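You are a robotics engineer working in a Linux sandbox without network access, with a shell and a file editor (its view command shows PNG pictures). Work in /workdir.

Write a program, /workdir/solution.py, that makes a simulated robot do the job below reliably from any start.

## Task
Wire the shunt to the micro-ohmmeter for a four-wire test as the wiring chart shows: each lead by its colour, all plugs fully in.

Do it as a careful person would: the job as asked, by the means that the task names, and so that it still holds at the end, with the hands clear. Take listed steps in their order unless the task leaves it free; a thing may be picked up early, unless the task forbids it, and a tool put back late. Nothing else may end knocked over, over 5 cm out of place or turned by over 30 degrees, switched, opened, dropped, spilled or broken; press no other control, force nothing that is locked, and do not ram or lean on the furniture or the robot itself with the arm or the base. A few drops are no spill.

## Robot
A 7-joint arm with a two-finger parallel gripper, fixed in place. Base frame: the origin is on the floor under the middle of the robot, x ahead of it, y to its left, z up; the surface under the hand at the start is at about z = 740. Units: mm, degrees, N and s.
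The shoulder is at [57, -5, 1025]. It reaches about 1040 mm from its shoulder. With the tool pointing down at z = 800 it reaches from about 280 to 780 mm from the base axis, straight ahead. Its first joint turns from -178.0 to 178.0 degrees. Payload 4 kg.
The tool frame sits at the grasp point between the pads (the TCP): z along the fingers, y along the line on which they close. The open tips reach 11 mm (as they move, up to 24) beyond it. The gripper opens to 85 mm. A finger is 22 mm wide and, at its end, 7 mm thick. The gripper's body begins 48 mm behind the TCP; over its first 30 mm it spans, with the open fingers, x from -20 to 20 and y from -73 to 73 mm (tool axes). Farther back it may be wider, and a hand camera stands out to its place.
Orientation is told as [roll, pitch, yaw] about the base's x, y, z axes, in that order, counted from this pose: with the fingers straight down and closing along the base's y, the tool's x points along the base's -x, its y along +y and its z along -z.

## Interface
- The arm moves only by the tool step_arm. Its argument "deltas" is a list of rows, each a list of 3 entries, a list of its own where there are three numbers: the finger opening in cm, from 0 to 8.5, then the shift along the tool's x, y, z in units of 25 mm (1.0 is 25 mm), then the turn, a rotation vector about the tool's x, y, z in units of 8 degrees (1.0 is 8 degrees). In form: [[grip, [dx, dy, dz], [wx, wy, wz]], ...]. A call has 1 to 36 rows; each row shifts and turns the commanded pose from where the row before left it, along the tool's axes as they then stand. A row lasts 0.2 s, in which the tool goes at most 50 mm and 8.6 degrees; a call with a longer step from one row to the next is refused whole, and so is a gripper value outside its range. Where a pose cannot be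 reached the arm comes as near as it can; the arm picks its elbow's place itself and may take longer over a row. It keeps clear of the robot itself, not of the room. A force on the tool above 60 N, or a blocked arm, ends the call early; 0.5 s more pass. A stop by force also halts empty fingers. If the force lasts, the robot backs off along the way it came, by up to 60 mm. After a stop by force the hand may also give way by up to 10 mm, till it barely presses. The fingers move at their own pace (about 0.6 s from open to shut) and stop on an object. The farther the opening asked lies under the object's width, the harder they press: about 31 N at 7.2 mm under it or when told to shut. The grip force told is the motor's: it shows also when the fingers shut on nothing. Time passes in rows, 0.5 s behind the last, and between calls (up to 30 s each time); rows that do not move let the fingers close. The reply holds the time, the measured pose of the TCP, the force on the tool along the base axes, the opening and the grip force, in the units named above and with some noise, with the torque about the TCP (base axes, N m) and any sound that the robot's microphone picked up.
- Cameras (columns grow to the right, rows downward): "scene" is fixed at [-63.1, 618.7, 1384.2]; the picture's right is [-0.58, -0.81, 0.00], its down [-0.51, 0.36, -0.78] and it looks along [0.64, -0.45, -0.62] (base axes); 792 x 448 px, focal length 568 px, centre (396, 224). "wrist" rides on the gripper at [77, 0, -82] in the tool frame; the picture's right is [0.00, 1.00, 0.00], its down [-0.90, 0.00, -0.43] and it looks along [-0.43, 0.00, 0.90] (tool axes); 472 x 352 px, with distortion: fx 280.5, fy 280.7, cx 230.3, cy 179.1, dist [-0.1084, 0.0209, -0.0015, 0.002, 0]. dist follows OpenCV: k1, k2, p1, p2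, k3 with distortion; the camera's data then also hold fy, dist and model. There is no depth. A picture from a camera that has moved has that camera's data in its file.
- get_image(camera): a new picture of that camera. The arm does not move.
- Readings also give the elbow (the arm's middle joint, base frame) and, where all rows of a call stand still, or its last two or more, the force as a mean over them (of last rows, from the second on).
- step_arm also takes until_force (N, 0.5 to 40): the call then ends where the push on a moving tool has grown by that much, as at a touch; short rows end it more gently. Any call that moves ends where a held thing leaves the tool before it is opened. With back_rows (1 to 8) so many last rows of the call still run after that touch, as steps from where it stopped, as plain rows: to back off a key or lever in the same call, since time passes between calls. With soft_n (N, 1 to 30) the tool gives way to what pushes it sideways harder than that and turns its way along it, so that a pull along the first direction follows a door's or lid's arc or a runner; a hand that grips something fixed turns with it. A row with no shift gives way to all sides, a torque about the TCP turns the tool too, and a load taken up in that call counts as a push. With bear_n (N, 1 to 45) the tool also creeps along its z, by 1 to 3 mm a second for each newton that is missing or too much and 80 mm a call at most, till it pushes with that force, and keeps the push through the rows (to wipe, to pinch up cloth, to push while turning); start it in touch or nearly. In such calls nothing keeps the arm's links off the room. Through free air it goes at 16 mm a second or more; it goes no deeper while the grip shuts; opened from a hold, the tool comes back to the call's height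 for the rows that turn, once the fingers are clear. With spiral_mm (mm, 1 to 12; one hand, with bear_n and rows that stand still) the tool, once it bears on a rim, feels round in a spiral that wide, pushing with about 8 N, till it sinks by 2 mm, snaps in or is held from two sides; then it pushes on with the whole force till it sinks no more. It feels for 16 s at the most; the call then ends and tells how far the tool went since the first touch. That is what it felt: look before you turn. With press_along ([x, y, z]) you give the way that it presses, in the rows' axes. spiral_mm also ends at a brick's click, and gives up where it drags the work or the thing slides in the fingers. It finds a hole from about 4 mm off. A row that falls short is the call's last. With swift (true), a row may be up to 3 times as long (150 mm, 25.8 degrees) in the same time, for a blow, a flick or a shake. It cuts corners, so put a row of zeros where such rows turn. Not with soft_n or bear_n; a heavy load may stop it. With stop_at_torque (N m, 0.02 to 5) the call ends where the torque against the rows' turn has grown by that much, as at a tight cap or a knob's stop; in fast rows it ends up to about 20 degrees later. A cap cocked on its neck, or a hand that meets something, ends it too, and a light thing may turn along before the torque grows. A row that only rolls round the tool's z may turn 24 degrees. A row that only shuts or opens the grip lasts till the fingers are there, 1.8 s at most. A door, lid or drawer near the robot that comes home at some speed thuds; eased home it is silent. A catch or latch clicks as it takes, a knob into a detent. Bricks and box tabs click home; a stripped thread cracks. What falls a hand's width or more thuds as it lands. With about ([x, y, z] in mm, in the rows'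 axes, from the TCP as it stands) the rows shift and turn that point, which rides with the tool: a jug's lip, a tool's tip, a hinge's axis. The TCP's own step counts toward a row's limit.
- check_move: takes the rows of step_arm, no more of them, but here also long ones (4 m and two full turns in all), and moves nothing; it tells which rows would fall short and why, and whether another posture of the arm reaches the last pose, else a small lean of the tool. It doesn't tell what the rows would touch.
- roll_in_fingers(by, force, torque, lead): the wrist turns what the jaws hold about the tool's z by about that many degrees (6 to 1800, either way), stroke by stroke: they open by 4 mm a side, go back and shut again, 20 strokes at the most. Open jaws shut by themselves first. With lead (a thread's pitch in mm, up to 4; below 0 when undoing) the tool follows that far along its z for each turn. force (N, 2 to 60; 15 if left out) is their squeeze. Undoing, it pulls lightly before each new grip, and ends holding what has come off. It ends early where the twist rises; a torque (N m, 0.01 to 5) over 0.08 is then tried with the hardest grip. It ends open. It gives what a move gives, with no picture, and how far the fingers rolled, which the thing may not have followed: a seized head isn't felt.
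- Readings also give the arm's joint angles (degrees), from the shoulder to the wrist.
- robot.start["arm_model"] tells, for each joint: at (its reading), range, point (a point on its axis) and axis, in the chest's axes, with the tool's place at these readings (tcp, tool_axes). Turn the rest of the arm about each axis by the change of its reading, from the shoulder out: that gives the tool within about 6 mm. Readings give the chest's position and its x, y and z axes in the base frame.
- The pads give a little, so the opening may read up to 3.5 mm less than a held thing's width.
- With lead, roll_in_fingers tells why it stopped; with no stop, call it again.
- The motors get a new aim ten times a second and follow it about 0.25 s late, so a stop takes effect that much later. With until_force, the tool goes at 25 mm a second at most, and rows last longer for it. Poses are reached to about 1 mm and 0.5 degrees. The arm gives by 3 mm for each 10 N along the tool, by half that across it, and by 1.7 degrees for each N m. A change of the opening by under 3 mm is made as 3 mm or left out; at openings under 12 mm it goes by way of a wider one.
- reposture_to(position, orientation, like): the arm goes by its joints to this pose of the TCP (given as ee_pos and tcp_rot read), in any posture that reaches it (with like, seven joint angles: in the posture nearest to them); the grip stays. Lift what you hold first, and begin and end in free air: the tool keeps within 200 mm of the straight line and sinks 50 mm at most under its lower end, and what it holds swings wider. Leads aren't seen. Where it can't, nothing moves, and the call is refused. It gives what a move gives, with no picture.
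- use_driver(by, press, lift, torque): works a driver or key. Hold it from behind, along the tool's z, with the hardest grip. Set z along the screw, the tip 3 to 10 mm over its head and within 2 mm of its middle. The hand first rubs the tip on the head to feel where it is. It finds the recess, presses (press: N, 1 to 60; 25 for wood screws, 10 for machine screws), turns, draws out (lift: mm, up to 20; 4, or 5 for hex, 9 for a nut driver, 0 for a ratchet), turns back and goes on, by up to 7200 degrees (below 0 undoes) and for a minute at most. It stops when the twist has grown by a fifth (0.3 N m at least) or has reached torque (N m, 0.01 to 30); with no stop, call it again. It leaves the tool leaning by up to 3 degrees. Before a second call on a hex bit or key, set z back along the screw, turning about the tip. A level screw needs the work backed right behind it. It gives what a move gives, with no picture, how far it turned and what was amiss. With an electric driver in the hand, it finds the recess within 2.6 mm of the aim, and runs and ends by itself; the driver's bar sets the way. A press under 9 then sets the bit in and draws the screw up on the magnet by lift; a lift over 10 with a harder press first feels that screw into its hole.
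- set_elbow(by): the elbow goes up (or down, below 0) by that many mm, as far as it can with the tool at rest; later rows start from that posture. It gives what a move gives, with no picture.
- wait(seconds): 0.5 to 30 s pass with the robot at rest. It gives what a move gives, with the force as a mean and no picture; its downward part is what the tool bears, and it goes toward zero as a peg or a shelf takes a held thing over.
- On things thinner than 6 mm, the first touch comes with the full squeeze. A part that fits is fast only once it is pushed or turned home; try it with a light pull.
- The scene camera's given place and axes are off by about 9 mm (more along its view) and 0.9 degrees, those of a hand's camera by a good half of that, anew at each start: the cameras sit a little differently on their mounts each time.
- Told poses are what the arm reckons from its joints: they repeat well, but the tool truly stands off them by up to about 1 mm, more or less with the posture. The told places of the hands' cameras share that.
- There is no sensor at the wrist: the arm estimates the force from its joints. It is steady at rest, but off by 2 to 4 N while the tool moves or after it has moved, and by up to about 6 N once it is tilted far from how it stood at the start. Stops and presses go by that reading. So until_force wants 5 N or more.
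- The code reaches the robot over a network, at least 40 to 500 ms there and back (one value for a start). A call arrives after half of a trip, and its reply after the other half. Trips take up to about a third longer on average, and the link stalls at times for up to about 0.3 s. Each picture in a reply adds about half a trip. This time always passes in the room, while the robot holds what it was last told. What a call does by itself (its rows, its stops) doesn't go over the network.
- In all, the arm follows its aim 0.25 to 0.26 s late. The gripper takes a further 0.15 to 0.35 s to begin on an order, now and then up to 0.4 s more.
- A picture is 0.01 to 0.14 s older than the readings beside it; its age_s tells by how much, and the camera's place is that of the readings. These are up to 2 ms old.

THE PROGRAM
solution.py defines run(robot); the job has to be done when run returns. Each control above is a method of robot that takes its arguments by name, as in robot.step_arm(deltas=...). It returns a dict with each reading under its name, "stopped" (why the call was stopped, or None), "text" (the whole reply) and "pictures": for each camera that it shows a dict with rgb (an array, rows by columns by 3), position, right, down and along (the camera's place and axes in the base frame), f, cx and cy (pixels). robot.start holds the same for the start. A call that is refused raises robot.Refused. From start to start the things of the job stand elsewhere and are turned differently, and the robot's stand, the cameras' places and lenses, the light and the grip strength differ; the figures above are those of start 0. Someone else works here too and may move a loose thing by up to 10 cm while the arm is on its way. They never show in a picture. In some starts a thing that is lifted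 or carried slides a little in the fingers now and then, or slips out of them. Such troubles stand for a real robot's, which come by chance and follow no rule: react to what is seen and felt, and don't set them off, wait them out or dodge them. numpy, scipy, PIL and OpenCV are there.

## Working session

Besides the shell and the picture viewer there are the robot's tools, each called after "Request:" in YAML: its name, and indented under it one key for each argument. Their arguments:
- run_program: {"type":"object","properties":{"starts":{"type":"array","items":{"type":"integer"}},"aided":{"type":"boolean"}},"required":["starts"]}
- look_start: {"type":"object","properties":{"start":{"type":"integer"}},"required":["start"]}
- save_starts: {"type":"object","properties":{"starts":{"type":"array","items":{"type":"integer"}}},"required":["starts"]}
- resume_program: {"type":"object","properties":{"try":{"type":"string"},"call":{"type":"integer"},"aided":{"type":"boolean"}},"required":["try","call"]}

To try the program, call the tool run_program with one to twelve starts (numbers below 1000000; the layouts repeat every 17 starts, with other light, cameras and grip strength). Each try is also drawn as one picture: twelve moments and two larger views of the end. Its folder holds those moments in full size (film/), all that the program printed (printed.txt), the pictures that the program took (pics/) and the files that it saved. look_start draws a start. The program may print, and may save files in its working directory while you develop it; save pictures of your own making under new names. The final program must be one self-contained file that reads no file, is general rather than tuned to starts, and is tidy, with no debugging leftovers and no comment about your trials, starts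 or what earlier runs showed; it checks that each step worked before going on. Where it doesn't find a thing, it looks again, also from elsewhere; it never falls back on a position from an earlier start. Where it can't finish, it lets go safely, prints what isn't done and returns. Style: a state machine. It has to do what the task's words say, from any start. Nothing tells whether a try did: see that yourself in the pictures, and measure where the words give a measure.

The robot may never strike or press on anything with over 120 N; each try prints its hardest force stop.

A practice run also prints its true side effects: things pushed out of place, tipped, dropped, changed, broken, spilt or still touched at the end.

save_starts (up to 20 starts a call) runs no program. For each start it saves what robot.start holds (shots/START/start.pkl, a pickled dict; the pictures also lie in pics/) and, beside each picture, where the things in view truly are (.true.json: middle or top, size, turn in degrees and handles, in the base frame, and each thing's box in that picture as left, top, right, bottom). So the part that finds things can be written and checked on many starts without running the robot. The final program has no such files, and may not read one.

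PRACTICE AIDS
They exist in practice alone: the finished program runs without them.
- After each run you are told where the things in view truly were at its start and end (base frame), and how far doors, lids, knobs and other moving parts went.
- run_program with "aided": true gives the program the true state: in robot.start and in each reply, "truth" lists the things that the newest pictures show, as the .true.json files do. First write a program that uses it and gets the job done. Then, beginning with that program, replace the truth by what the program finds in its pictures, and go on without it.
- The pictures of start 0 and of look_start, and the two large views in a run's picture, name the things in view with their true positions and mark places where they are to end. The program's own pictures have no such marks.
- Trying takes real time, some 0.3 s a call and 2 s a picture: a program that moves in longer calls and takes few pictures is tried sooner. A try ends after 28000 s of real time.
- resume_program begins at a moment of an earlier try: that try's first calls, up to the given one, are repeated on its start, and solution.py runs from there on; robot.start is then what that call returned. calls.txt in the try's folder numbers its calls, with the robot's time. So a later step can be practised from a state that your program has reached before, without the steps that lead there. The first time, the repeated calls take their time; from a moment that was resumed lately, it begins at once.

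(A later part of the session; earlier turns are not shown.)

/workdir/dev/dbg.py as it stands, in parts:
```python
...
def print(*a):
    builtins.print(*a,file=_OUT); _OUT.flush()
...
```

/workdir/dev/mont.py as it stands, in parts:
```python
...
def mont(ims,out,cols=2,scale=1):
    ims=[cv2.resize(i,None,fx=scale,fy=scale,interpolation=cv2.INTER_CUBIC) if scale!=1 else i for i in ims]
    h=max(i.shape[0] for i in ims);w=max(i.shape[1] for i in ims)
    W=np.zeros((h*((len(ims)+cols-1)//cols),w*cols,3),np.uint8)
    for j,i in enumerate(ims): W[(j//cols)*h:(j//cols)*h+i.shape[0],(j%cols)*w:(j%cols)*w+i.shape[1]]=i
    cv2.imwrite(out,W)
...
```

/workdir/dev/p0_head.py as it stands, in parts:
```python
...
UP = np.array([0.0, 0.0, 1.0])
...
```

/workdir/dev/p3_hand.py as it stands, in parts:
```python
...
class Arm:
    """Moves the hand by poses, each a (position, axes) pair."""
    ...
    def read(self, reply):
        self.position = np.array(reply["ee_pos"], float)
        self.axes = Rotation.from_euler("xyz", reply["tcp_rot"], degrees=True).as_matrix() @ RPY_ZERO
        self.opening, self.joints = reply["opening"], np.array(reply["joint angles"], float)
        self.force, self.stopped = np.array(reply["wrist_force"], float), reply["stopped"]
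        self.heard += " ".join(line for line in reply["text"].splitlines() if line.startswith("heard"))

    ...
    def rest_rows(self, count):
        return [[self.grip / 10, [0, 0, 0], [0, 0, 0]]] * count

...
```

```bash
cd /workdir/dev; cat p3_hand.py dbg.py show.py jumps.py mk.sh
```

```text
# ---------------------------------------------------------------- the hand

FINGER_REACH, FINGER_HALF_WIDTH = 23.7, 11.0  # of nearly shut fingers, from the TCP


def hand_parts(opening):
    """The hand as frustums in the tool frame, each given by its eight corners."""
    def part(*ends):
        return np.array([[[[x, y, z] for x in xs] for y in ys] for z, xs, ys in ends], float)

    pad = opening / 2
    drop = math.sqrt(57 ** 2 - (pad - 5) ** 2) - 57
    tip, wide, link = FINGER_REACH + drop, (-FINGER_HALF_WIDTH, FINGER_HALF_WIDTH), (-14, 14)
    knuckle = max(63, pad + 32)
    finger = [part((tip, wide, (pad, pad + 7)), (tip - 12, wide, (pad, pad + 12))),
              part((tip - 12, wide, (pad, pad + 12)), (tip - 38, wide, (pad, pad + 14))),
              part((tip - 38, link, (pad, pad + 16)), (tip - 48, link, (pad, pad + 32))),
              part((tip - 48, link, (pad, pad + 32)), (-66, link, (10, knuckle)))]
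    body = [part((-48, (-20, 20), (-30, 30)), (-66, (-20, 20), (-40, 40))),
            part((-66, (-20, 20), (-knuckle, knuckle)), (-85, (-25, 25), (-knuckle, knuckle))),
            part((-85, (-38, 38), (-40, 40)), (-240, (-45, 45), (-45, 45))),
            part((-95, (-58, -38), (-22, 22)), (-135, (-58, -38), (-22, 22))),
            part((-145, (38, 80), (-48, 48)), (-180, (38, 80), (-48, 48)))]
    camera = np.array([[[[77 - 0.9 * down + 0.43 * back, y, -82 - 0.43 * down - 0.9 * back] for down in (-20, 20)]
                        for y in (-24, 24)] for back in (0, 25)])
    return finger + [p * [1, -1, 1] for p in finger] + body + [camera]


def hand_points(opening):
    """Points all over the hand's surface, in the tool frame."""
    points = []
    for corners in hand_parts(opening):
        counts = [int(np.linalg.norm(np.diff(corners, axis=i), axis=-1).max() / 7) + 2 for i in range(3)]
        a, b, c = (np.linspace([1, 0], [0, 1], n) for n in counts)
        block = np.einsum("ai,bj,ck,ijkd->abcd", a, b, c, corners)
        skin = np.ones(counts, bool)
        skin[1:-1, 1:-1, 1:-1] = False
        points.append(block[skin])
    return np.concatenate(points)


def hide_fingers(view, pose, opening):
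    """Mark the part of a hand camera's picture that the fingers cover."""
    for corners in hand_parts(opening)[:8]:
        pixels = view.project(pose[0] + corners.reshape(-1, 3) @ pose[1].T)
        cv2.fillConvexPoly(view.open, cv2.convexHull(np.round(pixels).astype(np.int32)), 0.0)
    view.open = cv2.erode(view.open, np.ones((3, 3)))


def grasp_pose(plug, tilt, roll=0.0, side=1, bite=5.6):
    """The hand's pose for taking a plug, with the fingers' lowest corner bite beyond its axis.

    The hand leans back by tilt along the plug, over the cord (side 1) or over the pin (side -1),
    and is rolled round the plug by roll.
    """
    ahead = side * plug.axis
    over = turn(ahead * math.radians(roll)) @ unit(UP - ahead[2] * ahead)
    sin, cos = math.sin(math.radians(tilt)), math.cos(math.radians(tilt))
    z, x = sin * ahead - cos * over, cos * ahead + sin * over
    axes = np.column_stack([x, np.cross(z, x), z])
    forward = min(bite * cos / max(sin, 1e-6), 2 * FINGER_HALF_WIDTH * cos)
    corner = plug.middle - bite * over - (forward - bite * sin / cos) / 2 * ahead
    if side < 0 or tilt < 25:
        corner = corner + 3 * plug.axis
    return corner - axes @ [-FINGER_HALF_WIDTH, 0, FINGER_REACH], axes


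# ---------------------------------------------------------------- the arm

RPY_ZERO = np.diag([-1.0, 1.0, -1.0])


class Trouble(Exception):
    """A step didn't work."""


class Arm:
    """Moves the hand by poses, each a (position, axes) pair."""

    def __init__(self, robot):
        self.robot = robot
        self.model = robot.start["arm_model"]
        self.chest = np.array(robot.start["chest position"], float)
        self.grip = min(85.0, robot.start["opening"])
        self.heard = ""
        self.read(robot.start)

    def read(self, reply):
        self.position = np.array(reply["ee_pos"], float)
        self.axes = Rotation.from_euler("xyz", reply["tcp_rot"], degrees=True).as_matrix() @ RPY_ZERO
        self.opening, self.joints = reply["opening"], np.array(reply["joint angles"], float)
        self.force, self.stopped = np.array(reply["wrist_force"], float), reply["stopped"]
        self.heard += " ".join(line for line in reply["text"].splitlines() if line.startswith("heard"))

    @property
    def pose(self):
        return self.position, self.axes

    @staticmethod
    def swing(pose):
        """The camera side's heading, counted from straight away from the robot. The wrist can't pass 180."""
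        angle = bearing(np.cross(pose[1][:, 1], -UP)) - bearing(pose[0])
        return (angle + math.pi) % (2 * math.pi) - math.pi

    def rows(self, poses, mm, degrees):
        """Rows from the present pose through the poses. The hand turns the way that the wrist can follow."""
        rows, last = [], self.pose
        for goal in poses:
            start = last
            yaw = self.swing(goal) - self.swing(start)
            yaw += (bearing(goal[0]) - bearing(start[0]) + math.pi) % (2 * math.pi) - math.pi
            lean = turn_between(turn(yaw * UP) @ start[1], goal[1])
            angle = math.degrees(np.linalg.norm(yaw * UP + goal[1] @ lean))
            count = max(1, math.ceil(np.linalg.norm(goal[0] - start[0]) / mm), math.ceil(angle / degrees))
            for share in np.arange(1, count + 1) / count:
                pose = start[0] + share * (goal[0] - start[0]), turn(share * yaw * UP) @ start[1] @ turn(share * lean)
                shift, twist = (pose[0] - last[0]) @ last[1], np.degrees(turn_between(last[1], pose[1]))
                rows.append([self.grip / 10, (shift / 25).tolist(), (twist / 8).tolist()])
                last = pose
        return rows

    def rest_rows(self, count):
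        return [[self.grip / 10, [0, 0, 0], [0, 0, 0]]] * count

    def follow(self, poses, mm=35, degrees=7.5, **options):
        """Go through the poses. False if the call was stopped on the way."""
        rows = self.rows(poses, mm, degrees) + ([] if options else self.rest_rows(1))
        for first in range(0, len(rows), 36):
            self.read(self.robot.step_arm(deltas=rows[first:first + 36], **options))
            if self.stopped:
                return False
        return True

    def go(self, *poses, **options):
        """Go through the poses and make sure of having arrived."""
        if not self.follow(poses, **options):
            raise Trouble("a move was stopped: " + self.stopped)
        if self.miss(poses[-1]) > 2.5:
            self.follow(poses[-1:], **options)
        if self.miss(poses[-1]) > 6:
            raise Trouble("the hand didn't get to its place")

    def miss(self, pose):
        """How far the hand is from a pose, a degree counting as a millimetre."""
        return np.linalg.norm(pose[0] - self.position) + math.degrees(np.linalg.norm(turn_between(self.axes, pose[1])))

    def shifted(self, shift):
        return self.position + shift, self.axes

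    def can_follow(self, poses):
        try:
            reply = self.robot.check_move(deltas=self.rows(poses, 400, 30))
        except self.robot.Refused:
            return False
        return "short" not in reply["text"]

        self.grip = opening
        self.read(self.robot.step_arm(deltas=self.rest_rows(2)))

    def tool_pose(self, joints):
        """Forward kinematics."""
        model, axes, position = self.model, np.eye(3), self.chest
        spins = turn(np.array(model["axis"]) * np.radians(joints - model["at"])[:, None])
        for point, spin in zip(np.array(model["point"]), spins):
            position, axes = position + axes @ (point - spin @ point), axes @ spin
        return position + axes @ model["tcp"], axes @ np.array(model["tool_axes"]).T

    def straighten(self):
        """Bring the elbow back over the hand where it has wandered to a side. The hand must be in free air."""
        def misfits(joints):
            position, axes = self.tool_pose(joints)
            return np.concatenate([position - self.position, 200 * turn_between(axes, self.axes), [0.1 * joints[2]]])

        seed = [math.degrees(bearing(self.position)), 30, 0, 90, 0, 60, -math.degrees(self.swing(self.pose))]
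        like = least_squares(misfits, np.array(seed)).x
        if np.abs(like - self.joints).max() > 20:
            orientation = Rotation.from_matrix(self.axes @ RPY_ZERO).as_euler("xyz", degrees=True)
            try:
                self.read(self.robot.reposture_to(position=self.position.tolist(), orientation=orientation.tolist(),
                                                  like=like.tolist()))
            except self.robot.Refused:
                pass


# ---- development shim
import pickle, traceback
np.set_printoptions(suppress=True, precision=2, linewidth=250)
import builtins
_OUT=open('trace.txt','w')
def print(*a):
    builtins.print(*a,file=_OUT); _OUT.flush()
_LOG=[]; _CUR={'state':'','job':None}
def _f(a):
    if isinstance(a,(float,np.floating)): return round(float(a),2)
    if isinstance(a,np.ndarray): return np.round(a.astype(float),2).tolist()
    if isinstance(a,(list,tuple)): return [_f(x) for x in a]
    return a
def note(*a):
    if a[0]=='==': _CUR['state']=' '.join(str(x) for x in a[1:4])
    print(*[_f(x) for x in a], '@%d'%_CUR.get('n',0) if a[0]=='==' else '')
class _Spy:
    def __init__(s,robot): s._r=robot; s.start=robot.start; s.Refused=robot.Refused; s.last=robot.start
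    def __getattr__(s,name):
        fn=getattr(s._r,name)
        def call(**k):
            _CUR['n']=_CUR.get('n',0)+1
            r=fn(**k)
            if name=='check_move':
                if _CUR.setdefault('cm',0)<3 or 'short' in r['text']: print('   check:',r['text'][:260].replace('\n',' '))
                _CUR['cm']+=1
            elif name=='get_image':
                cam=k['camera']; job=_CUR['job']
                e=dict(tag=_CUR['state'],cam=cam,pic=r['pictures'][cam],truth=r.get('truth'),last={a:b for a,b in s.last.items() if a not in('pictures','truth')},n=_CUR['n'])
                if job is not None:
                    e['err']=job.mount_error.copy(); e['things']=job.kit and [(t.origin,t.yaw) for t in job.kit.things]; e['board']=job.board_colour
                    e['held']=job.held and (job.held.middle,job.held.axis); e['plug']=job.plug and (job.plug.middle,job.plug.axis)
                _LOG.append(e)
                if r.get('truth') and job is not None and job.held is not None and s.last['opening']<16 and cam=='wrist':
                    p,R=job.arm.pose; T=[t for t in r['truth'] if t['name']==job.colour+' banana plug']
                    if T:
                        t=min(T,key=lambda t:np.linalg.norm(t['centre']-p)); print('   pic',len(_LOG)-1,'true-believed',_f((t['centre']-p)@R-job.held.at(28.5)),'tilt',t['tilt'])
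            else:
                s.last=r
                x=[l for l in r['text'].split('chest axes')[-1].split('\n')[1:] if 'as much as was asked' not in l]
                if x: print('   ',name,x)
                J=np.array(r['joint angles'])
                if r['elbow'][2]<1120 or np.abs(J[[4,6]]).max()>173: print('    posture',np.round(J).astype(int).tolist(),r['elbow'])
            return r
        return call
_init=Job.__init__
def _init2(self,robot): _init(self,robot); _CUR['job']=self
Job.__init__=_init2
_run=run
def run(robot):
    try: _run(_Spy(robot))
    except Exception: print(traceback.format_exc()[-900:]); builtins.print(_CUR['state'],traceback.format_exc()[-200:])
    finally: pickle.dump(_LOG,open('log.pkl','wb'))
import sys,pickle,cv2
from mont import mont
run=sys.argv[1]; L=pickle.load(open(f'/workdir/runs/{run}/log.pkl','rb'))
cols=int(sys.argv[2]); sc=float(sys.argv[3]); sel=sys.argv[4:]
ims=[]
for i,l in enumerate(L):
    if (l['tag'] in sel) or str(i) in sel:
        im=l['pic']['rgb'][...,::-1].copy()
        if l['cam']=='scene': im=cv2.resize(im,None,fx=.596,fy=.596,interpolation=cv2.INTER_AREA) if len(sel)>1 else im
        cv2.putText(im,f"{i} {l['tag']}",(3,14),0,.5,(255,0,255),1); ims.append(im)
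mont(ims,'/workdir/pics/a.png',cols,sc)
import pickle,sys,glob,numpy as np
for d in sys.argv[1:]:
  for f in sorted(glob.glob(f'/workdir/runs/{d}*/log.pkl')):
    L=pickle.load(open(f,'rb')); print(f.split('/')[-2],len(L)); last={}
    for i,l in enumerate(L):
        for t in l['truth'] or []:
            if 'plug' in t['name']: continue
            c=np.array(t['centre']); k=t['name']
            own=l['tag'].split()[1] in k and l['tag'].split()[0] in('carry','insert','release','find_plug','take','finish')
            if k in last and np.linalg.norm(c-last[k][0])>(2.5 if 'lead' not in k else 8) and not own: print('   ',i,l['tag'],'t',l['last']['time_s'],k,c-last[k][0],t.get('yaw'),'since',last[k][1])
            last[k]=c,i
cd /workdir/dev; cat p0_head.py p1_kit.py p2_plug.py p3_hand.py p4_job.py dbg.py > ../solution.py; python3 -m py_compile ../solution.py
```

```bash
cd /workdir/dev; cat p4_job.py
```

```text
# ---------------------------------------------------------------- the job

# The wiring chart, in the order of working.
CHART = [("black", "I-"), ("black", "C2"), ("yellow", "U+"), ("yellow", "P1"),
         ("blue", "P2"), ("blue", "U-"), ("red", "C1"), ("red", "I+")]

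CAMERA_IN_TOOL, CAMERA_LOOKS = np.array([77.0, 0.0, -82.0]), unit([-0.43, 0.0, 0.9])
LEAN = 45.0           # the hand's tilt on taking a plug; it tilts as far the other way to push it in
OPEN = 24.0           # the fingers' opening round a plug
TRAVEL_HEIGHT = 200.0  # over the board, clear of all leads


def camera_pose(target, distance, heading, tilt):
    """The hand's pose in which its camera looks at target from that distance."""
    axes = hand_axes(heading, tilt)
    return target - axes @ (distance * CAMERA_LOOKS + CAMERA_IN_TOOL), axes


def raised(pose, by):
    return pose[0] + by * UP, pose[1]


class Job:
    """A state machine: each state is a method that does one step, checks it and names the next state."""

    def __init__(self, robot):
        self.robot, self.arm = robot, Arm(robot)
        self.mount_error = np.zeros(6)
        self.kit = None
        self.board_colour = None
        self.seated = {}
        self.lying = []
        self.colour = self.socket = self.plug = self.held = self.overview = None
        self.hand = hand_points(OPEN)

    # ---- looking

    def picture(self):
        view = View(self.robot.get_image(camera="wrist")["pictures"]["wrist"]).correct(self.mount_error)
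        hide_fingers(view, self.arm.pose, self.arm.opening)
        if self.kit:
            points = self.kit.bare_board()
            points = points[view.shows(points) & (view.sample(points, view.open) > 0.5)]
            if len(points) > 100 and view.axes[2, 2] < -0.8:
                self.board_colour = np.percentile(view.sample(points), 60, axis=0)
            if self.board_colour is not None:
                scale = view.focal[0] / max(view.position[2] - self.kit.z, 120)
                view.colours = colour_maps(view.rgb, self.board_colour, scale)
        return view

    def travel(self, pose):
        """Take the empty hand to a pose, over everything on the board."""
        height = (self.kit.z if self.kit else TABLE_Z) + TRAVEL_HEIGHT
        ends = [raised(p, max(0.0, height - p[0][2])) for p in (self.arm.pose, pose)]
        self.arm.go(*ends, pose)

    def look_down(self, target, height):
        """A picture straight down on target, the hand being on the robot's side of it."""
        self.arm.grip = 85
        self.travel(camera_pose(target, height, self.kit.back if self.kit else target, 25.5))
        return self.picture()

    # ---- states

    def find_kit(self):
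        view = View(self.robot.start["pictures"]["scene"])
        centre = self.arm.position
        meter, shunt = (find_instrument(view, model, centre, 750) for model in (METER, SHUNT))
        guess = shunt.at([-140, -30, 0]) if shunt else meter.at([140, -30, 0])
        self.arm.go(raised(self.arm.pose, 20))
        view = self.look_down(guess, 380)
        self.arm.straighten()
        self.kit = Kit(*[find_instrument(view, model, guess, 400) for model in (METER, SHUNT)])
        return "survey"

    def survey(self):
        kit, sightings = self.kit, []
        right, back = kit.right, kit.back
        meter, shunt = (thing.origin for thing in kit.things)
        between = (meter + shunt) / 2
        shots = [(meter, 170, back, 25), (meter + 30 * right, 190, right, -10), (between, 220, right - back / 2, -15),
                 (shunt, 200, right + back, 10), (shunt, 190, back, 40), (shunt - 20 * right, 200, -right, -10),
                 (between, 220, -right - back / 2, -15)]
        things = kit.things
        for shot in shots:
            self.arm.go(camera_pose(*shot))
            view = self.picture()
            for index, thing in enumerate(things):
                for name in thing.model["sockets"]:
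                    hole = find_hole(view, thing.socket(name), 12)
                    if hole is not None:
                        sightings.append((view, index, name, view.project(hole)))
            self.mount_error, things, misfits = calibrate(sightings, things)
        self.kit = Kit(*things)
        note("survey", len(sightings), np.median(misfits), misfits.max(), self.mount_error[:3], self.kit.origin)
        return "choose"

    def choose(self):
        todo = [(colour, socket) for colour, socket in CHART if socket not in self.seated]
        if not todo:
            return "finish"
        self.colour, self.socket = todo[0]
        return "find_plug"

    def find_plug(self):
        kit = self.kit
        self.look_down(kit.at([0, -85, 0]), 380)
        self.arm.straighten()
        view = self.overview = self.picture()
        self.lying = []
        for colour in view.colours:
            plugs = [p for p in find_plugs(view, colour, kit.at([0, -60, RADIUS]), 400) if p.score > 0.55
                     and kit.distance(np.linspace(p.middle, view.position, 60), self.seated.values()).min() > 2]
            self.lying += plugs[:2 - sum(p.colour == colour for p in self.seated.values())]
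        note("lying", [(p.colour, kit.local(p.middle)[:2], p.score) for p in self.lying])
        mine = [p for p in self.lying if p.colour == self.colour]
        if not mine:
            raise Trouble("no %s plug in view" % self.colour)
        self.plug = max(mine, key=lambda p: min(self.room(grasp_pose(p, LEAN), p), 3) - 0.01 * kit.local(p.middle)[1])
        return "measure_plug"

    def room(self, pose, plug=None):
        """How far the hand, at this pose, stays from everything but that plug."""
        others = [p for p in self.lying + list(self.seated.values()) if p is not plug]
        return self.kit.distance(pose[0] + self.hand @ pose[1].T, others).min()

    def measure_plug(self):
        rough = self.plug
        aside = np.cross(UP, rough.axis)
        self.views = [self.look_down(rough.middle - 25 * self.kit.back + side * 60 * aside, 260) for side in (-1, 1)]
        plug = self.settle(place_along_ray(self.overview, self.views, rough, self.kit.z))
        self.lying = [plug if p is rough else p for p in self.lying]
        self.plug = plug
        return "plan"

    def settle(self, plug):
        """Fit the plug to the close pictures; one that is nearly level on what is under it lies flat."""
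        plug = fit_free_plug(self.views, plug)
        rest = self.kit.floor(plug.middle) + RADIUS
        self.flat = abs(plug.middle[2] - rest) < 1.8 and abs(plug.axis[2]) < 0.1
        note("free fit", plug.at(28.5), plug.axis @ self.kit.axes, plug.score, self.flat)
        return fit_flat_plug(self.views, plug, rest) if self.flat else plug

    def over_socket(self, held, heading, height):
        """The hand's pose that puts the held plug upright with its tip that high over the socket."""
        axes = hand_axes(heading, -math.degrees(math.atan2(held.axis[0], held.axis[2])))
        return self.kit.socket(self.socket) + height * UP - axes @ held.at(0), axes

    def carry_path(self, start, held, heading):
        over = self.over_socket(held, heading, 45)
        lifted = raised(start, 50)
        before = over[0] - 70 * self.kit.back, over[1]
        return [lifted, before, over]

    def plan(self):
        kit, plug = self.kit, self.plug
        self.grasp = grasp_pose(plug, LEAN)
        note("room", self.room(self.grasp, plug), math.degrees(self.arm.swing(self.grasp)))
        if self.room(self.grasp, plug) > 2:
            held = plug.seen_from(*self.grasp)
            side = -1 if self.arm.swing(self.grasp) > 0 else 1
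            for angle in side * np.radians([45, 35, 55, 25, 65, -45, -35, -55]):
                heading = math.sin(angle) * kit.right - math.cos(angle) * kit.back
                seated = self.over_socket(held, heading, -PIN)
                if self.room(seated, plug) > 3 and self.arm.can_follow(
                        [raised(self.grasp, 150), self.grasp, *self.carry_path(self.grasp, held, heading), seated]):
                    self.heading, self.after_grasp = heading, "carry"
                    return "take"
        return "plan_shift"

    def plan_shift(self):
        """The plug can't be taken as it must be held: plan to lay it elsewhere first."""
        kit, plug = self.kit, self.plug
        ways = [(tilt, roll, side) for roll in (0, 8, -8, 14, -14) for tilt in (45, 30, 0) for side in (1, -1)]
        grasps = [(way, grasp_pose(plug, *way, bite=5.6 - 0.25 * abs(way[1]))) for way in ways]
        grasps = [(way, pose) for way, pose in grasps if self.room(pose, plug) > 2]
        places = [Plug(plug.colour, kit.at([x, y, RADIUS]), level(bearing(side * kit.right) + angle))
                  for x in range(-160, 161, 10) for y in range(-130, -9, 10) for side in (1, -1)
                  for angle in np.radians([0])]
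        places.sort(key=lambda p: np.linalg.norm(p.at(PLUG_LENGTH + 60) - plug.at(PLUG_LENGTH + 60))
                    + np.linalg.norm(p.middle - plug.middle))
        clutter = sum(values for colour, values in self.overview.colours.items() if colour != plug.colour)
        for place in places[:400]:
            aside = np.cross(UP, place.axis)
            area = place.at(np.arange(0, 60, 2))[:, None] + np.arange(-22, 23, 2)[:, None] * aside
            if self.overview.sample(area, clutter).mean() > 0.02 or self.room(grasp_pose(place, LEAN), plug) < 8:
                continue
            for way, pose in grasps:
                there = grasp_pose(place, *way, bite=5.6 - 0.25 * abs(way[1]))
                if self.room(there, plug) > 3 and self.arm.can_follow([raised(pose, 150), pose, raised(there, 20)]):
                    self.grasp, self.way, self.place, self.after_grasp = pose, way, there, "shift"
                    note("shift", way, kit.local(place.middle), place.axis @ kit.axes)
                    return "take"
        raise Trouble("no way to take the %s plug" % plug.colour)

    def take(self):
        arm = self.arm
        arm.grip = OPEN
        self.travel(raised(self.grasp, 35))
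        view = self.picture()
        self.views.append(view)
        plug = self.settle(self.plug)
        way = (LEAN, 0, 1) if self.after_grasp == "carry" else self.way
        grasp = grasp_pose(plug, *way, bite=5.6 - 0.25 * abs(way[1]))
        arm.go(raised(grasp, 12), mm=12)
        arm.follow([raised(grasp, -6 if self.flat else 0)], mm=1.5, until_force=6)
        note("touch", arm.position - grasp[0], bool(arm.stopped))
        if arm.stopped:
            arm.follow([arm.shifted(0.9 * UP)])
        arm.set_grip(0)
        held = plug.seen_from(*arm.pose)
        self.held = Plug(plug.colour, held.middle * [1, 0, 1], held.axis * [1, 0, 1])
        note("held", arm.opening, self.held.at(0), self.held.axis)
        self.picture()
        if not 10 < arm.opening < 15:
            raise Trouble("the fingers didn't close on the plug")
        return self.after_grasp

    def shift(self):
        arm = self.arm
        arm.go(raised(arm.pose, 18), raised(self.place, 18), raised(self.place, 4), mm=12)
        arm.follow([raised(self.place, -3)], mm=1.5, until_force=6)
        arm.follow([arm.shifted(0.9 * UP)])
        arm.set_grip(OPEN)
        arm.go(raised(arm.pose, 40), mm=15)
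        return "find_plug"

    def carry(self):
        arm = self.arm
        arm.go(*self.carry_path(arm.pose, self.held, self.heading), mm=20, degrees=6)
        self.picture()
        return "insert"

    def tip_height(self):
        return (self.arm.position + self.arm.axes @ self.held.at(0) - self.kit.socket(self.socket))[2]

    def insert(self):
        arm = self.arm
        near = self.over_socket(self.held, self.heading, 6)
        arm.go(near, mm=15)
        arm.go(near)
        self.picture()
        arm.heard = ""
        arm.follow([self.over_socket(self.held, self.heading, -16)], mm=1.5, until_force=6)
        note("entry", self.tip_height(), arm.force, arm.heard)
        if self.tip_height() > -3:
            self.picture()
            arm.read(self.robot.step_arm(deltas=arm.rest_rows(10), bear_n=35, spiral_mm=5,
                                         press_along=(-UP @ arm.axes).tolist()))
            note("spiral", self.tip_height(), arm.stopped, arm.heard)
        else:
            arm.follow([arm.shifted(-45 * UP)], mm=2, until_force=36)
            note("push", self.tip_height(), arm.force, bool(arm.stopped), arm.heard)
        self.picture()
        if "snap" not in arm.heard:
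            raise Trouble("no snap")
        self.seated[self.socket] = Plug(self.colour, self.kit.socket(self.socket) + (GRIP_DEPTH - PIN) * UP, -UP)
        return "release"

    def release(self):
        arm = self.arm
        arm.set_grip(OPEN)
        self.picture()
        arm.go(arm.shifted(-45 * arm.axes[:, 2]), mm=10)
        self.robot.get_image(camera="scene")
        return "choose"

    def finish(self):
        self.look_down(self.kit.at([0, -20, 0]), 380)
        return None


def run(robot):
    job, state = Job(robot), "find_kit"
    for _ in range(130):
        if not state:
            break
        note("==", state, job.colour, job.socket)
        state = getattr(job, state)()
```

```bash
cd /workdir/dev; ls ../runs; python3 jumps.py 008 | cut -c1-160 | head -80
```

```text
002_start4
003_start3
004_start3
005_start3
006_start3
007_start3
008_start1
008_start2
008_start4
008_start6
008_start7
008_start8
008_start1 10
008_start2 0
008_start4 92
008_start6 10
008_start7 56
008_start8 89
    86 carry red C1 t 360.9 blue test lead [ 6.  6. -2.] None since 85
    87 insert red C1 t 363.4 blue test lead [ 0. -3. -9.] None since 86
```

```bash
cd /workdir/runs; for s in 1 2 6; do echo "--- $s"; tail -n 14 008_start$s/trace.txt | cut -c1-220; done
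```

```text
--- 1
    state = getattr(job, state)()
  File "solution.py", line 800, in measure_plug
    self.views = [self.look_down(rough.middle - 25 * self.kit.back + side * 60 * aside, 260) for side in (-1, 1)]
                  ~~~~~~~~~~~~~~^^^^^^^^^^^^^^^^^^^^^^^^^^^^^^^^^^^^^^^^^^^^^^^^^^^^^^^^^^^^
  File "solution.py", line 730, in look_down
    self.travel(camera_pose(target, height, self.kit.back if self.kit else target, 25.5))
    ~~~~~~~~~~~^^^^^^^^^^^^^^^^^^^^^^^^^^^^^^^^^^^^^^^^^^^^^^^^^^^^^^^^^^^^^^^^^^^^^^^^^^
  File "solution.py", line 725, in travel
    self.arm.go(*ends, pose)
    ~~~~~~~~~~~^^^^^^^^^^^^^
  File "solution.py", line 626, in go
    raise Trouble("the hand didn't get to its place")
<run_path>.Trouble: the hand didn't get to its place

--- 2
  File "solution.py", line 949, in run
    state = getattr(job, state)()
  File "solution.py", line 741, in find_kit
    view = self.look_down(guess, 380)
  File "solution.py", line 730, in look_down
    self.travel(camera_pose(target, height, self.kit.back if self.kit else target, 25.5))
    ~~~~~~~~~~~^^^^^^^^^^^^^^^^^^^^^^^^^^^^^^^^^^^^^^^^^^^^^^^^^^^^^^^^^^^^^^^^^^^^^^^^^^
  File "solution.py", line 725, in travel
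    self.arm.go(*ends, pose)
    ~~~~~~~~~~~^^^^^^^^^^^^^
  File "solution.py", line 626, in go
    raise Trouble("the hand didn't get to its place")
<run_path>.Trouble: the hand didn't get to its place

--- 6
    state = getattr(job, state)()
  File "solution.py", line 800, in measure_plug
    self.views = [self.look_down(rough.middle - 25 * self.kit.back + side * 60 * aside, 260) for side in (-1, 1)]
                  ~~~~~~~~~~~~~~^^^^^^^^^^^^^^^^^^^^^^^^^^^^^^^^^^^^^^^^^^^^^^^^^^^^^^^^^^^^
  File "solution.py", line 730, in look_down
    self.travel(camera_pose(target, height, self.kit.back if self.kit else target, 25.5))
    ~~~~~~~~~~~^^^^^^^^^^^^^^^^^^^^^^^^^^^^^^^^^^^^^^^^^^^^^^^^^^^^^^^^^^^^^^^^^^^^^^^^^^
  File "solution.py", line 725, in travel
    self.arm.go(*ends, pose)
    ~~~~~~~~~~~^^^^^^^^^^^^^
  File "solution.py", line 626, in go
    raise Trouble("the hand didn't get to its place")
<run_path>.Trouble: the hand didn't get to its place
```

```bash
cd /workdir/runs; for s in 4 7 8; do echo "--- $s"; grep -v check: 008_start$s/trace.txt | grep -v '^==\|^lying\|^room\|free fit' | head -n -8 | tail -n 32 | cut -c1-170; done
```

```text
--- 4
touch [1.64, -0.15, -1.45] True 
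held 12.7 [17.36, 0.0, 43.97] [0.7, 0.0, 0.71] 
   pic 65 true-believed [0.72, -0.57, 2.59] tilt 90
   pic 66 true-believed [2.1, -0.42, 1.58] tilt 2
   pic 67 true-believed [1.78, -0.97, 2.18] tilt 3
entry -8.61 [1.1, -0.3, 2.3]  
    step_arm ['heard: snap']
push -20.0 [-4.3, -2.3, 3.1] True heard: snap 
   pic 68 true-believed [-0.77, -0.83, -3.15] tilt 1
    posture [6, 79, -38, 38, -3, 86, 115] [471.0, 35.0, 1107.1]
    posture [6, 80, -38, 38, -3, 86, 116] [472.9, 35.0, 1098.2]
touch [1.41, -1.07, -1.75] False 
    posture [6, 81, -38, 38, -3, 86, 115] [473.2, 36.0, 1097.1]
held 12.7 [19.74, 0.0, 44.58] [0.71, 0.0, 0.71] 
   pic 76 true-believed [-0.51, -0.4, 1.34] tilt 90
   pic 77 true-believed [1.32, -0.72, 1.39] tilt 0
   pic 78 true-believed [0.88, -0.91, 2.01] tilt 0
entry -0.48 [1.1, 0.1, 0.4]  
   pic 79 true-believed [0.89, -1.24, 1.53] tilt 1
    step_arm ['heard: snap', 'stopped in row 10: it sank and bears again, or is held from two sides; the commanded pose is now the measured one']
spiral -19.73 stopped in row 10: it sank and bears again, or is held from two sides; the commanded pose is now the measured one heard: snap 
   pic 80 true-believed [-1.41, -1.41, -3.13] tilt 1
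touch [0.56, 0.45, -1.65] True 
held 12.7 [17.21, -0.0, 42.79] [0.71, -0.0, 0.71] 
   pic 88 true-believed [1.03, -1.06, 1.47] tilt 90
   pic 89 true-believed [1.15, -0.97, 2.39] tilt 1
   pic 90 true-believed [1.42, -1.61, 2.18] tilt 1
entry -4.17 [0.0, -0.3, -0.9]  
push -16.54 [0.1, -0.5, 2.5] True  
   pic 91 true-believed [-1.05, -1.41, -2.13] tilt 1
Traceback (most recent call last):
  File "solution.py", line 1001, in run
--- 7
shift [0, 14, 1] [-90.0, -50.0, 6.5] [1.0, -0.0, 0.0] 
touch [0.39, 0.94, -0.34] True 
held 12.8 [32.3, 0.0, 22.15] [1.0, -0.0, 0.0] 
   pic 24 true-believed [0.46, -0.09, -0.28] tilt 90
touch [-0.82, 0.08, -0.82] True 
held 12.8 [17.43, -0.0, 44.62] [0.71, -0.0, 0.71] 
   pic 30 true-believed [0.33, -0.28, 1.14] tilt 90
   pic 31 true-believed [1.55, -0.01, 0.57] tilt 4
   pic 32 true-believed [1.17, 0.39, 0.57] tilt 4
entry -9.92 [-0.4, 4.6, 3.9]  
    step_arm ['heard: snap']
push -23.16 [-1.6, 2.3, 6.0] True heard: snap 
   pic 33 true-believed [-3.21, 0.35, -4.76] tilt 0
touch [0.06, 1.49, -0.72] True 
held 12.8 [16.68, 0.0, 43.23] [0.71, 0.0, 0.7] 
   pic 41 true-believed [0.5, -0.34, -0.1] tilt 90
   pic 42 true-believed [0.83, -0.43, 0.83] tilt 3
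   pic 43 true-believed [0.19, 0.25, 0.58] tilt 3
entry -5.05 [-0.4, 6.6, 3.1]  
    step_arm ['heard: snap']
push -19.68 [0.6, 5.8, 6.8] True heard: snap 
   pic 44 true-believed [-1.91, -0.29, -3.25] tilt 1
touch [0.37, 0.0, -1.02] True 
held 12.8 [16.95, 0.0, 43.85] [0.71, -0.0, 0.71] 
   pic 52 true-believed [-0.41, 0.01, 0.41] tilt 90
   pic 53 true-believed [0.08, -0.17, 0.27] tilt 3
   pic 54 true-believed [0.03, -0.33, -0.15] tilt 3
entry -5.3 [0.2, 4.1, 2.6]  
push -21.28 [-2.0, 3.8, 5.2] True  
   pic 55 true-believed [-4.9, -0.18, -6.05] tilt 1
Traceback (most recent call last):
  File "solution.py", line 1001, in run
--- 8
touch [-0.06, 0.52, -0.97] True 
held 12.9 [16.55, 0.0, 43.65] [0.71, 0.0, 0.71] 
   pic 63 true-believed [1.03, -0.63, 0.37] tilt 90
   pic 64 true-believed [0.65, -0.41, 0.81] tilt 1
   pic 65 true-believed [0.62, 0.19, 0.37] tilt 0
entry -10.97 [4.9, 3.6, 2.0]  
    step_arm ['heard: snap']
push -20.5 [0.1, 0.7, 5.2] True heard: snap 
   pic 66 true-believed [-1.02, -0.17, -3.29] tilt 0
    posture [1, 78, -44, 48, 2, 81, 112] [470.2, 0.2, 1119.1]
    posture [2, 79, -44, 47, 2, 81, 113] [472.1, 4.1, 1109.1]
touch [0.35, 0.43, -0.87] True 
    posture [2, 79, -44, 47, 2, 81, 112] [472.1, 3.9, 1110.2]
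    posture [1, 79, -44, 47, 2, 80, 112] [472.0, 3.0, 1111.1]
held 12.9 [16.72, -0.0, 44.26] [0.71, -0.0, 0.71] 
   pic 74 true-believed [0.32, -0.64, 1.08] tilt 90
   pic 75 true-believed [0.31, -0.04, 0.7] tilt 0
   pic 76 true-believed [0.13, -0.48, 0.6] tilt 0
entry -5.35 [2.2, 2.2, 2.2]  
    step_arm ['heard: snap']
push -20.11 [-1.9, 0.8, 5.5] True heard: snap 
   pic 77 true-believed [-2.01, -0.37, -2.78] tilt 0
touch [0.81, -0.2, -0.77] True 
held 12.9 [17.55, 0.0, 44.46] [0.71, 0.0, 0.7] 
   pic 85 true-believed [0.34, -0.28, 1.09] tilt 90
   pic 86 true-believed [0.34, -0.3, 0.2] tilt 1
   pic 87 true-believed [0.46, 0.18, 1.12] tilt 1
entry -11.05 [1.4, 0.2, 0.1]  
push -21.91 [0.0, 0.6, 3.7] True  
   pic 88 true-believed [-3.21, -0.21, -5.88] tilt 1
Traceback (most recent call last):
  File "solution.py", line 1001, in run
```

```bash
cd /workdir/dev; python3 - <<'E'
import pickle,cv2,numpy as np
from mont import mont
ims=[]
for run,idx in (('008_start4',[89,90,91]),('008_start7',[53,54,55]),('008_start8',[86,87,88])):
    L=pickle.load(open(f'/workdir/runs/{run}/log.pkl','rb'))
    for i in idx:
        im=L[i]['pic']['rgb'][...,::-1].copy(); cv2.putText(im,f"{run} {i} {L[i]['tag']}",(3,14),0,.5,(255,0,255),1); ims.append(im)
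mont(ims,'/workdir/pics/a.png',3,1.0)
E
cat mont.py
```

```text
import sys,cv2,numpy as np
def mont(ims,out,cols=2,scale=1):
    ims=[cv2.resize(i,None,fx=scale,fy=scale,interpolation=cv2.INTER_CUBIC) if scale!=1 else i for i in ims]
    h=max(i.shape[0] for i in ims);w=max(i.shape[1] for i in ims)
    W=np.zeros((h*((len(ims)+cols-1)//cols),w*cols,3),np.uint8)
    for j,i in enumerate(ims): W[(j//cols)*h:(j//cols)*h+i.shape[0],(j%cols)*w:(j%cols)*w+i.shape[1]]=i
    cv2.imwrite(out,W)
if __name__=='__main__':
    mont([cv2.imread(f) for f in sys.argv[4:]],sys.argv[1],int(sys.argv[2]),float(sys.argv[3]))
```

View /workdir/pics/a.png

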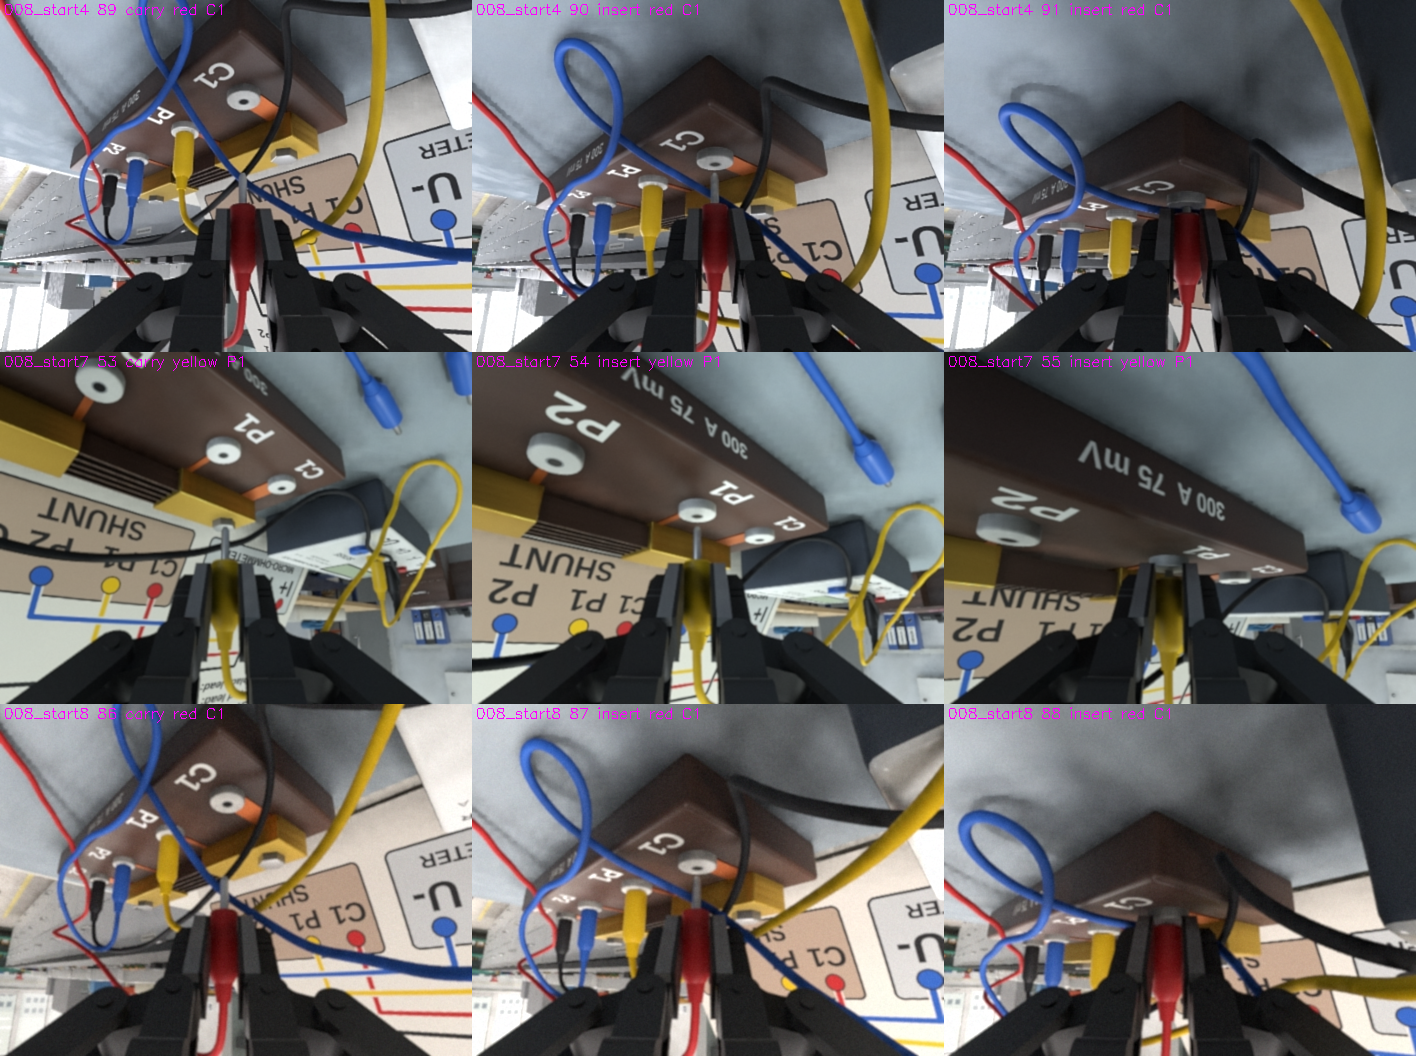

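```bash
cd /workdir/runs; tail -n 9 008_start7/calls.txt | cut -c1-200; tail -n 8 008_start8/calls.txt | cut -c1-200; cd ../dev; cat e4.py; python3 - <<'E'
import pickle,numpy as np
for r in ('008_start7','008_start8','008_start4'):
    L=pickle.load(open(f'/workdir/runs/{r}/log.pkl','rb'))
    print(r,'grip force',[l['last']['grasp_force'] for l in L if l['tag'].startswith('carry')])
    seen={}
    for i,l in enumerate(L):
        for t in l['truth'] or []:
            if 'plug' in t['name'] or 'lead' in t['name']: continue
            seen.setdefault(t['name'],[]).append(tuple(t['centre'])+(t.get('yaw'),))
    for k,v in seen.items(): print('  ',k,v[0],v[-1])
E
```

```text
137 232.5 s get_image
138 238.0 s step_arm
139 238.2 s get_image
140 239.7 s step_arm
141 240.7 s step_arm
142 240.8 s get_image
143 243.9 s step_arm
144 249.0 s step_arm
145 249.1 s get_image
217 360.9 s step_arm
218 361.0 s get_image
219 362.5 s step_arm
220 363.4 s step_arm
221 363.5 s get_image
222 367.2 s step_arm
223 371.6 s step_arm
224 371.7 s get_image
def run(robot):
    A=Arm(robot); A.grip=0; A.step(A.still())
    A.err=np.r_[6.82,-1.17,-5.46,np.radians([-.29,-.27,.32])]
    say=A.say; A.say=lambda *a:None
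    def tell(tag):
        A.pic(tag=tag); t=[(t['centre'],t['tilt']) for t in A.truth if 'yellow b' in t['name'] and t['centre'][2]>770]
        print(tag,'t',A.r['time_s'],'tip',np.round((A.p+A.R@tip-S)@np.column_stack([h,np.cross(UP,h),UP]),1),A.r['wrist_force'],t,[x[:230] for x in A.r['text'].split('chest axes')[1].split('\n')[1:] if 'as much as' not in x])
    try:
        m=Instrument(METER,[464.9,461.0,802.6],math.radians(-46.4)); u,v=m.axes[:,0],m.axes[:,1]
        tip=np.array([15.2,.2,43.3]); S=m.socket('U+'); h=unit(u-v)
        R=hand_axes(u-v,-45)
        A.go(S+60*UP-R@tip,R,mm=20,deg=6)
        for off in (1.5,2.2,3.0,-1.5,-2.2,-3.0,4.0):
            A.go(S+5*UP+off*h-R@tip,R,mm=20); A.go(S+5*UP+off*h-R@tip,R,mm=20)
            A.go(S-5*UP+off*h-R@tip,R,mm=1,until_force=6); tell('off %.1f'%off)
            if off!=4: A.go(A.p+10*UP,mm=3)
        A.step(A.still(10),bear_n=35,spiral_mm=5,press_along=(A.R.T@-UP).tolist()); tell('spiral')
        A.step(A.still(3)); tell('still')
        A.step(A.still(15),bear_n=35,press_along=(A.R.T@-UP).tolist()); tell('bear')
        A.step(A.still(3)); tell('still')
        A.setgrip(24); tell('open'); p=A.p-30*A.R[:,2]; A.go(p,mm=15); print(A.p-p)
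    finally: A.save()
008_start7 grip force [29.5, 30.1, 29.3, 29.4]
   shunt kit board (456.0, 393.0, 744.0, -45.0) (456.0, 393.0, 744.0, -45.0)
   micro-ohmmeter (423.0, 550.0, 775.0, -45.0) (423.0, 550.0, 775.0, -45.0)
   mounted shunt (621.0, 352.0, 770.0, -45.0) (621.0, 352.0, 770.0, -45.0)
   wiring chart (661.0, 556.0, 873.0, -45.0) (661.0, 556.0, 873.0, -45.0)
008_start8 grip force [43.2, 44.3, 44.0, 43.5, 44.0, 43.9, 43.5]
   shunt kit board (514.0, 382.0, 744.0, -46.0) (515.0, 382.0, 744.0, -46.0)
   micro-ohmmeter (484.0, 540.0, 775.0, -46.0) (484.0, 540.0, 775.0, -46.0)
   mounted shunt (678.0, 338.0, 770.0, -46.0) (678.0, 338.0, 770.0, -46.0)
   wiring chart (732.0, 556.0, 873.0, -45.0) (732.0, 556.0, 873.0, -45.0)
008_start4 grip force [32.8, 33.2, 32.9, 32.6, 33.0, 32.7, 32.7]
   shunt kit board (527.0, 393.0, 744.0, -45.0) (527.0, 393.0, 744.0, -45.0)
   micro-ohmmeter (493.0, 550.0, 775.0, -45.0) (494.0, 551.0, 775.0, -45.0)
   mounted shunt (691.0, 352.0, 770.0, -45.0) (692.0, 352.0, 770.0, -45.0)
   wiring chart (732.0, 556.0, 873.0, -45.0) (732.0, 556.0, 873.0, -45.0)
   corrosion rack leaflet (614.0, 367.0, 533.0, -45.0) (614.0, 367.0, 533.0, -45.0)
```

```bash
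cd /workdir/dev; cat > xh.py <<'E'

import pickle,builtins,traceback
np.set_printoptions(suppress=True, precision=1, linewidth=250)
class X:
    def __init__(s,robot,colour):
        robot.start.setdefault('arm_model',None); robot.start.setdefault('chest position',[0,0,1025])
        s.r=robot; s.a=Arm(robot); s.a.grip=0; s.colour=colour; s.n=0
    def tell(s,tag,pic=True):
        a=s.a; t=''
        if pic:
            r=s.r.get_image(camera='wrist'); cv2.imwrite('x%02d.png'%s.n,r['pictures']['wrist']['rgb'][...,::-1]); s.n+=1
            T=[t for t in r['truth'] if t['name']==s.colour+' banana plug']
            if T: t=min(T,key=lambda t:np.linalg.norm(t['centre']-a.position)); t=(t['centre'],t['tilt'])
        print(tag,a.position,a.force,a.opening,t,a.heard,(a.stopped or '')[:60]); a.heard=''
E
cat > e5.py <<'E'
def run(robot):
    x=X(robot,'red'); a=x.a; x.tell('start')
    for i in range(9):
        a.read(robot.step_arm(deltas=[[0,((-3*UP)@a.axes/25).tolist(),[0,0,0]]]+a.rest_rows(2))); x.tell('down')
        if a.force[2]>38: break
    for i in range(2):
        a.read(robot.wait(seconds=2)); x.tell('wait')
E
cat p0_head.py p1_kit.py p2_plug.py p3_hand.py xh.py e5.py > ../solution.py
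```

```text
(no output)
```

Request:
resume_program:
  try: "008_start8"
  call: 222
  aided: true

```text
start 8: the program ran to its end; ended at 385 s after 23 calls; force stops 0; side effects: kelvin red lead a is still touched; kelvin blue lead is still touched; picture: runs/009_start8/film.png
truly, at the start (base frame, mm): red test lead middle [588.0, 154.0, 750.0]; red banana plug middle [460.0, 258.0, 754.0], turned 44.0 degrees; red banana plug middle [489.0, 286.0, 754.0], turned -136.0 degrees; black test lead middle [347.0, 520.0, 750.0]; black banana plug middle [446.0, 388.0, 754.0], turned -136.0 degrees; black banana plug middle [475.0, 415.0, 754.0], turned 44.0 degrees; yellow test lead middle [289.0, 464.0, 750.0]; yellow banana plug middle [389.0, 332.0, 754.0], turned -141.0 degrees; yellow banana plug middle [417.0, 360.0, 754.0], turned -137.0 degrees; blue test lead middle [646.0, 209.0, 750.0]; blue banana plug middle [518.0, 313.0, 754.0], turned -136.0 degrees; blue banana plug middle [547.0, 341.0, 754.0], turned -137.0 degrees; shunt kit board middle [514.0, 382.0, 744.0], turned -46.0 degrees; mounted shunt middle [678.0, 338.0, 770.0], turned -46.0 degrees
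truly, at the end (base frame, mm): red test lead middle [660.0, 282.0, 808.0]; red banana plug middle [602.0, 390.0, 790.0], turned -1.0 degrees; red banana plug middle [486.0, 284.0, 754.0], turned -100.0 degrees; black test lead middle [570.0, 419.0, 817.0]; black banana plug middle [452.0, 541.0, 814.0], turned -92.0 degrees; black banana plug middle [726.0, 260.0, 790.0], turned -85.0 degrees; yellow test lead middle [498.0, 453.0, 821.0]; yellow banana plug middle [484.0, 508.0, 815.0], turned -92.0 degrees; yellow banana plug middle [640.0, 350.0, 790.0], turned -80.0 degrees; blue test lead middle [603.0, 351.0, 803.0]; blue banana plug middle [688.0, 299.0, 790.0], turned 7.0 degrees; shunt kit board middle [515.0, 382.0, 744.0], turned -46.0 degrees; mounted shunt middle [679.0, 338.0, 770.0], turned -46.0 degrees; micro-ohmmeter middle [484.0, 540.0, 775.0], turned -46.0 degrees; wiring chart middle [732.0, 556.0, 873.0], turned -45.0 degrees
start [582.3 389.5 811.3] [1.4 0.2 0.1] 12.9 ([602.0, 389.0, 796.0], 0)  stopped in row 15: the force on the tool changed by as much 
down [582.3 389.5 811.2] [-0.1 -0.7  3.5] 12.9 ([602.0, 389.0, 796.0], 0)  
down [582.2 389.5 810.8] [-1.5 -1.3  7.8] 12.9 ([602.0, 389.0, 795.0], 0)  
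down [582.2 389.5 810. ] [-2.6 -1.8 11.4] 12.9 ([602.0, 389.0, 794.0], 0)  
down [582.3 389.6 809.7] [-3.3 -2.3 14.1] 12.9 ([602.0, 389.0, 794.0], 0)  
down [582.3 389.7 805.9] [-4.8 -2.8 13.5] 12.9 ([602.0, 389.0, 790.0], 0) heard: snap 
down [582.2 389.8 805.7] [-6.3 -3.6 18.4] 12.9 ([602.0, 389.0, 790.0], 0)  
down [582.2 389.9 805.5] [-6.5 -2.9 22.4] 12.9 ([602.0, 389.0, 790.0], 0)  
down [582.2 389.9 805.4] [-7.3 -3.6 25.6] 12.9 ([602.0, 390.0, 790.0], 0)  
down [582.9 389.9 803.3] [-7.5 -4.3 27.2] 12.9 ([602.0, 390.0, 790.0], 0)  
wait [583.  389.9 803.3] [-7.3 -4.4 27.1] 12.9 ([602.0, 390.0, 790.0], 0)  
wait [583.  390.  803.3] [-7.3 -4.3 27.1] 12.9 ([602.0, 390.0, 790.0], 0)
```

```bash
cd /workdir/dev; cat > e5.py <<'E'
def run(robot):
    x=X(robot,'yellow'); a=x.a; x.tell('start'); f0=a.force.copy()
    for i in range(14):
        side=(a.force-f0)*[1,1,0]*0.3
        a.read(robot.step_arm(deltas=[[0,((side-3*UP)@a.axes/25).tolist(),[0,0,0]]]+a.rest_rows(2))); x.tell('down')
        if a.force[2]>38: break
E
cat p0_head.py p1_kit.py p2_plug.py p3_hand.py xh.py e5.py > ../solution.py
```

```text
(no output)
```

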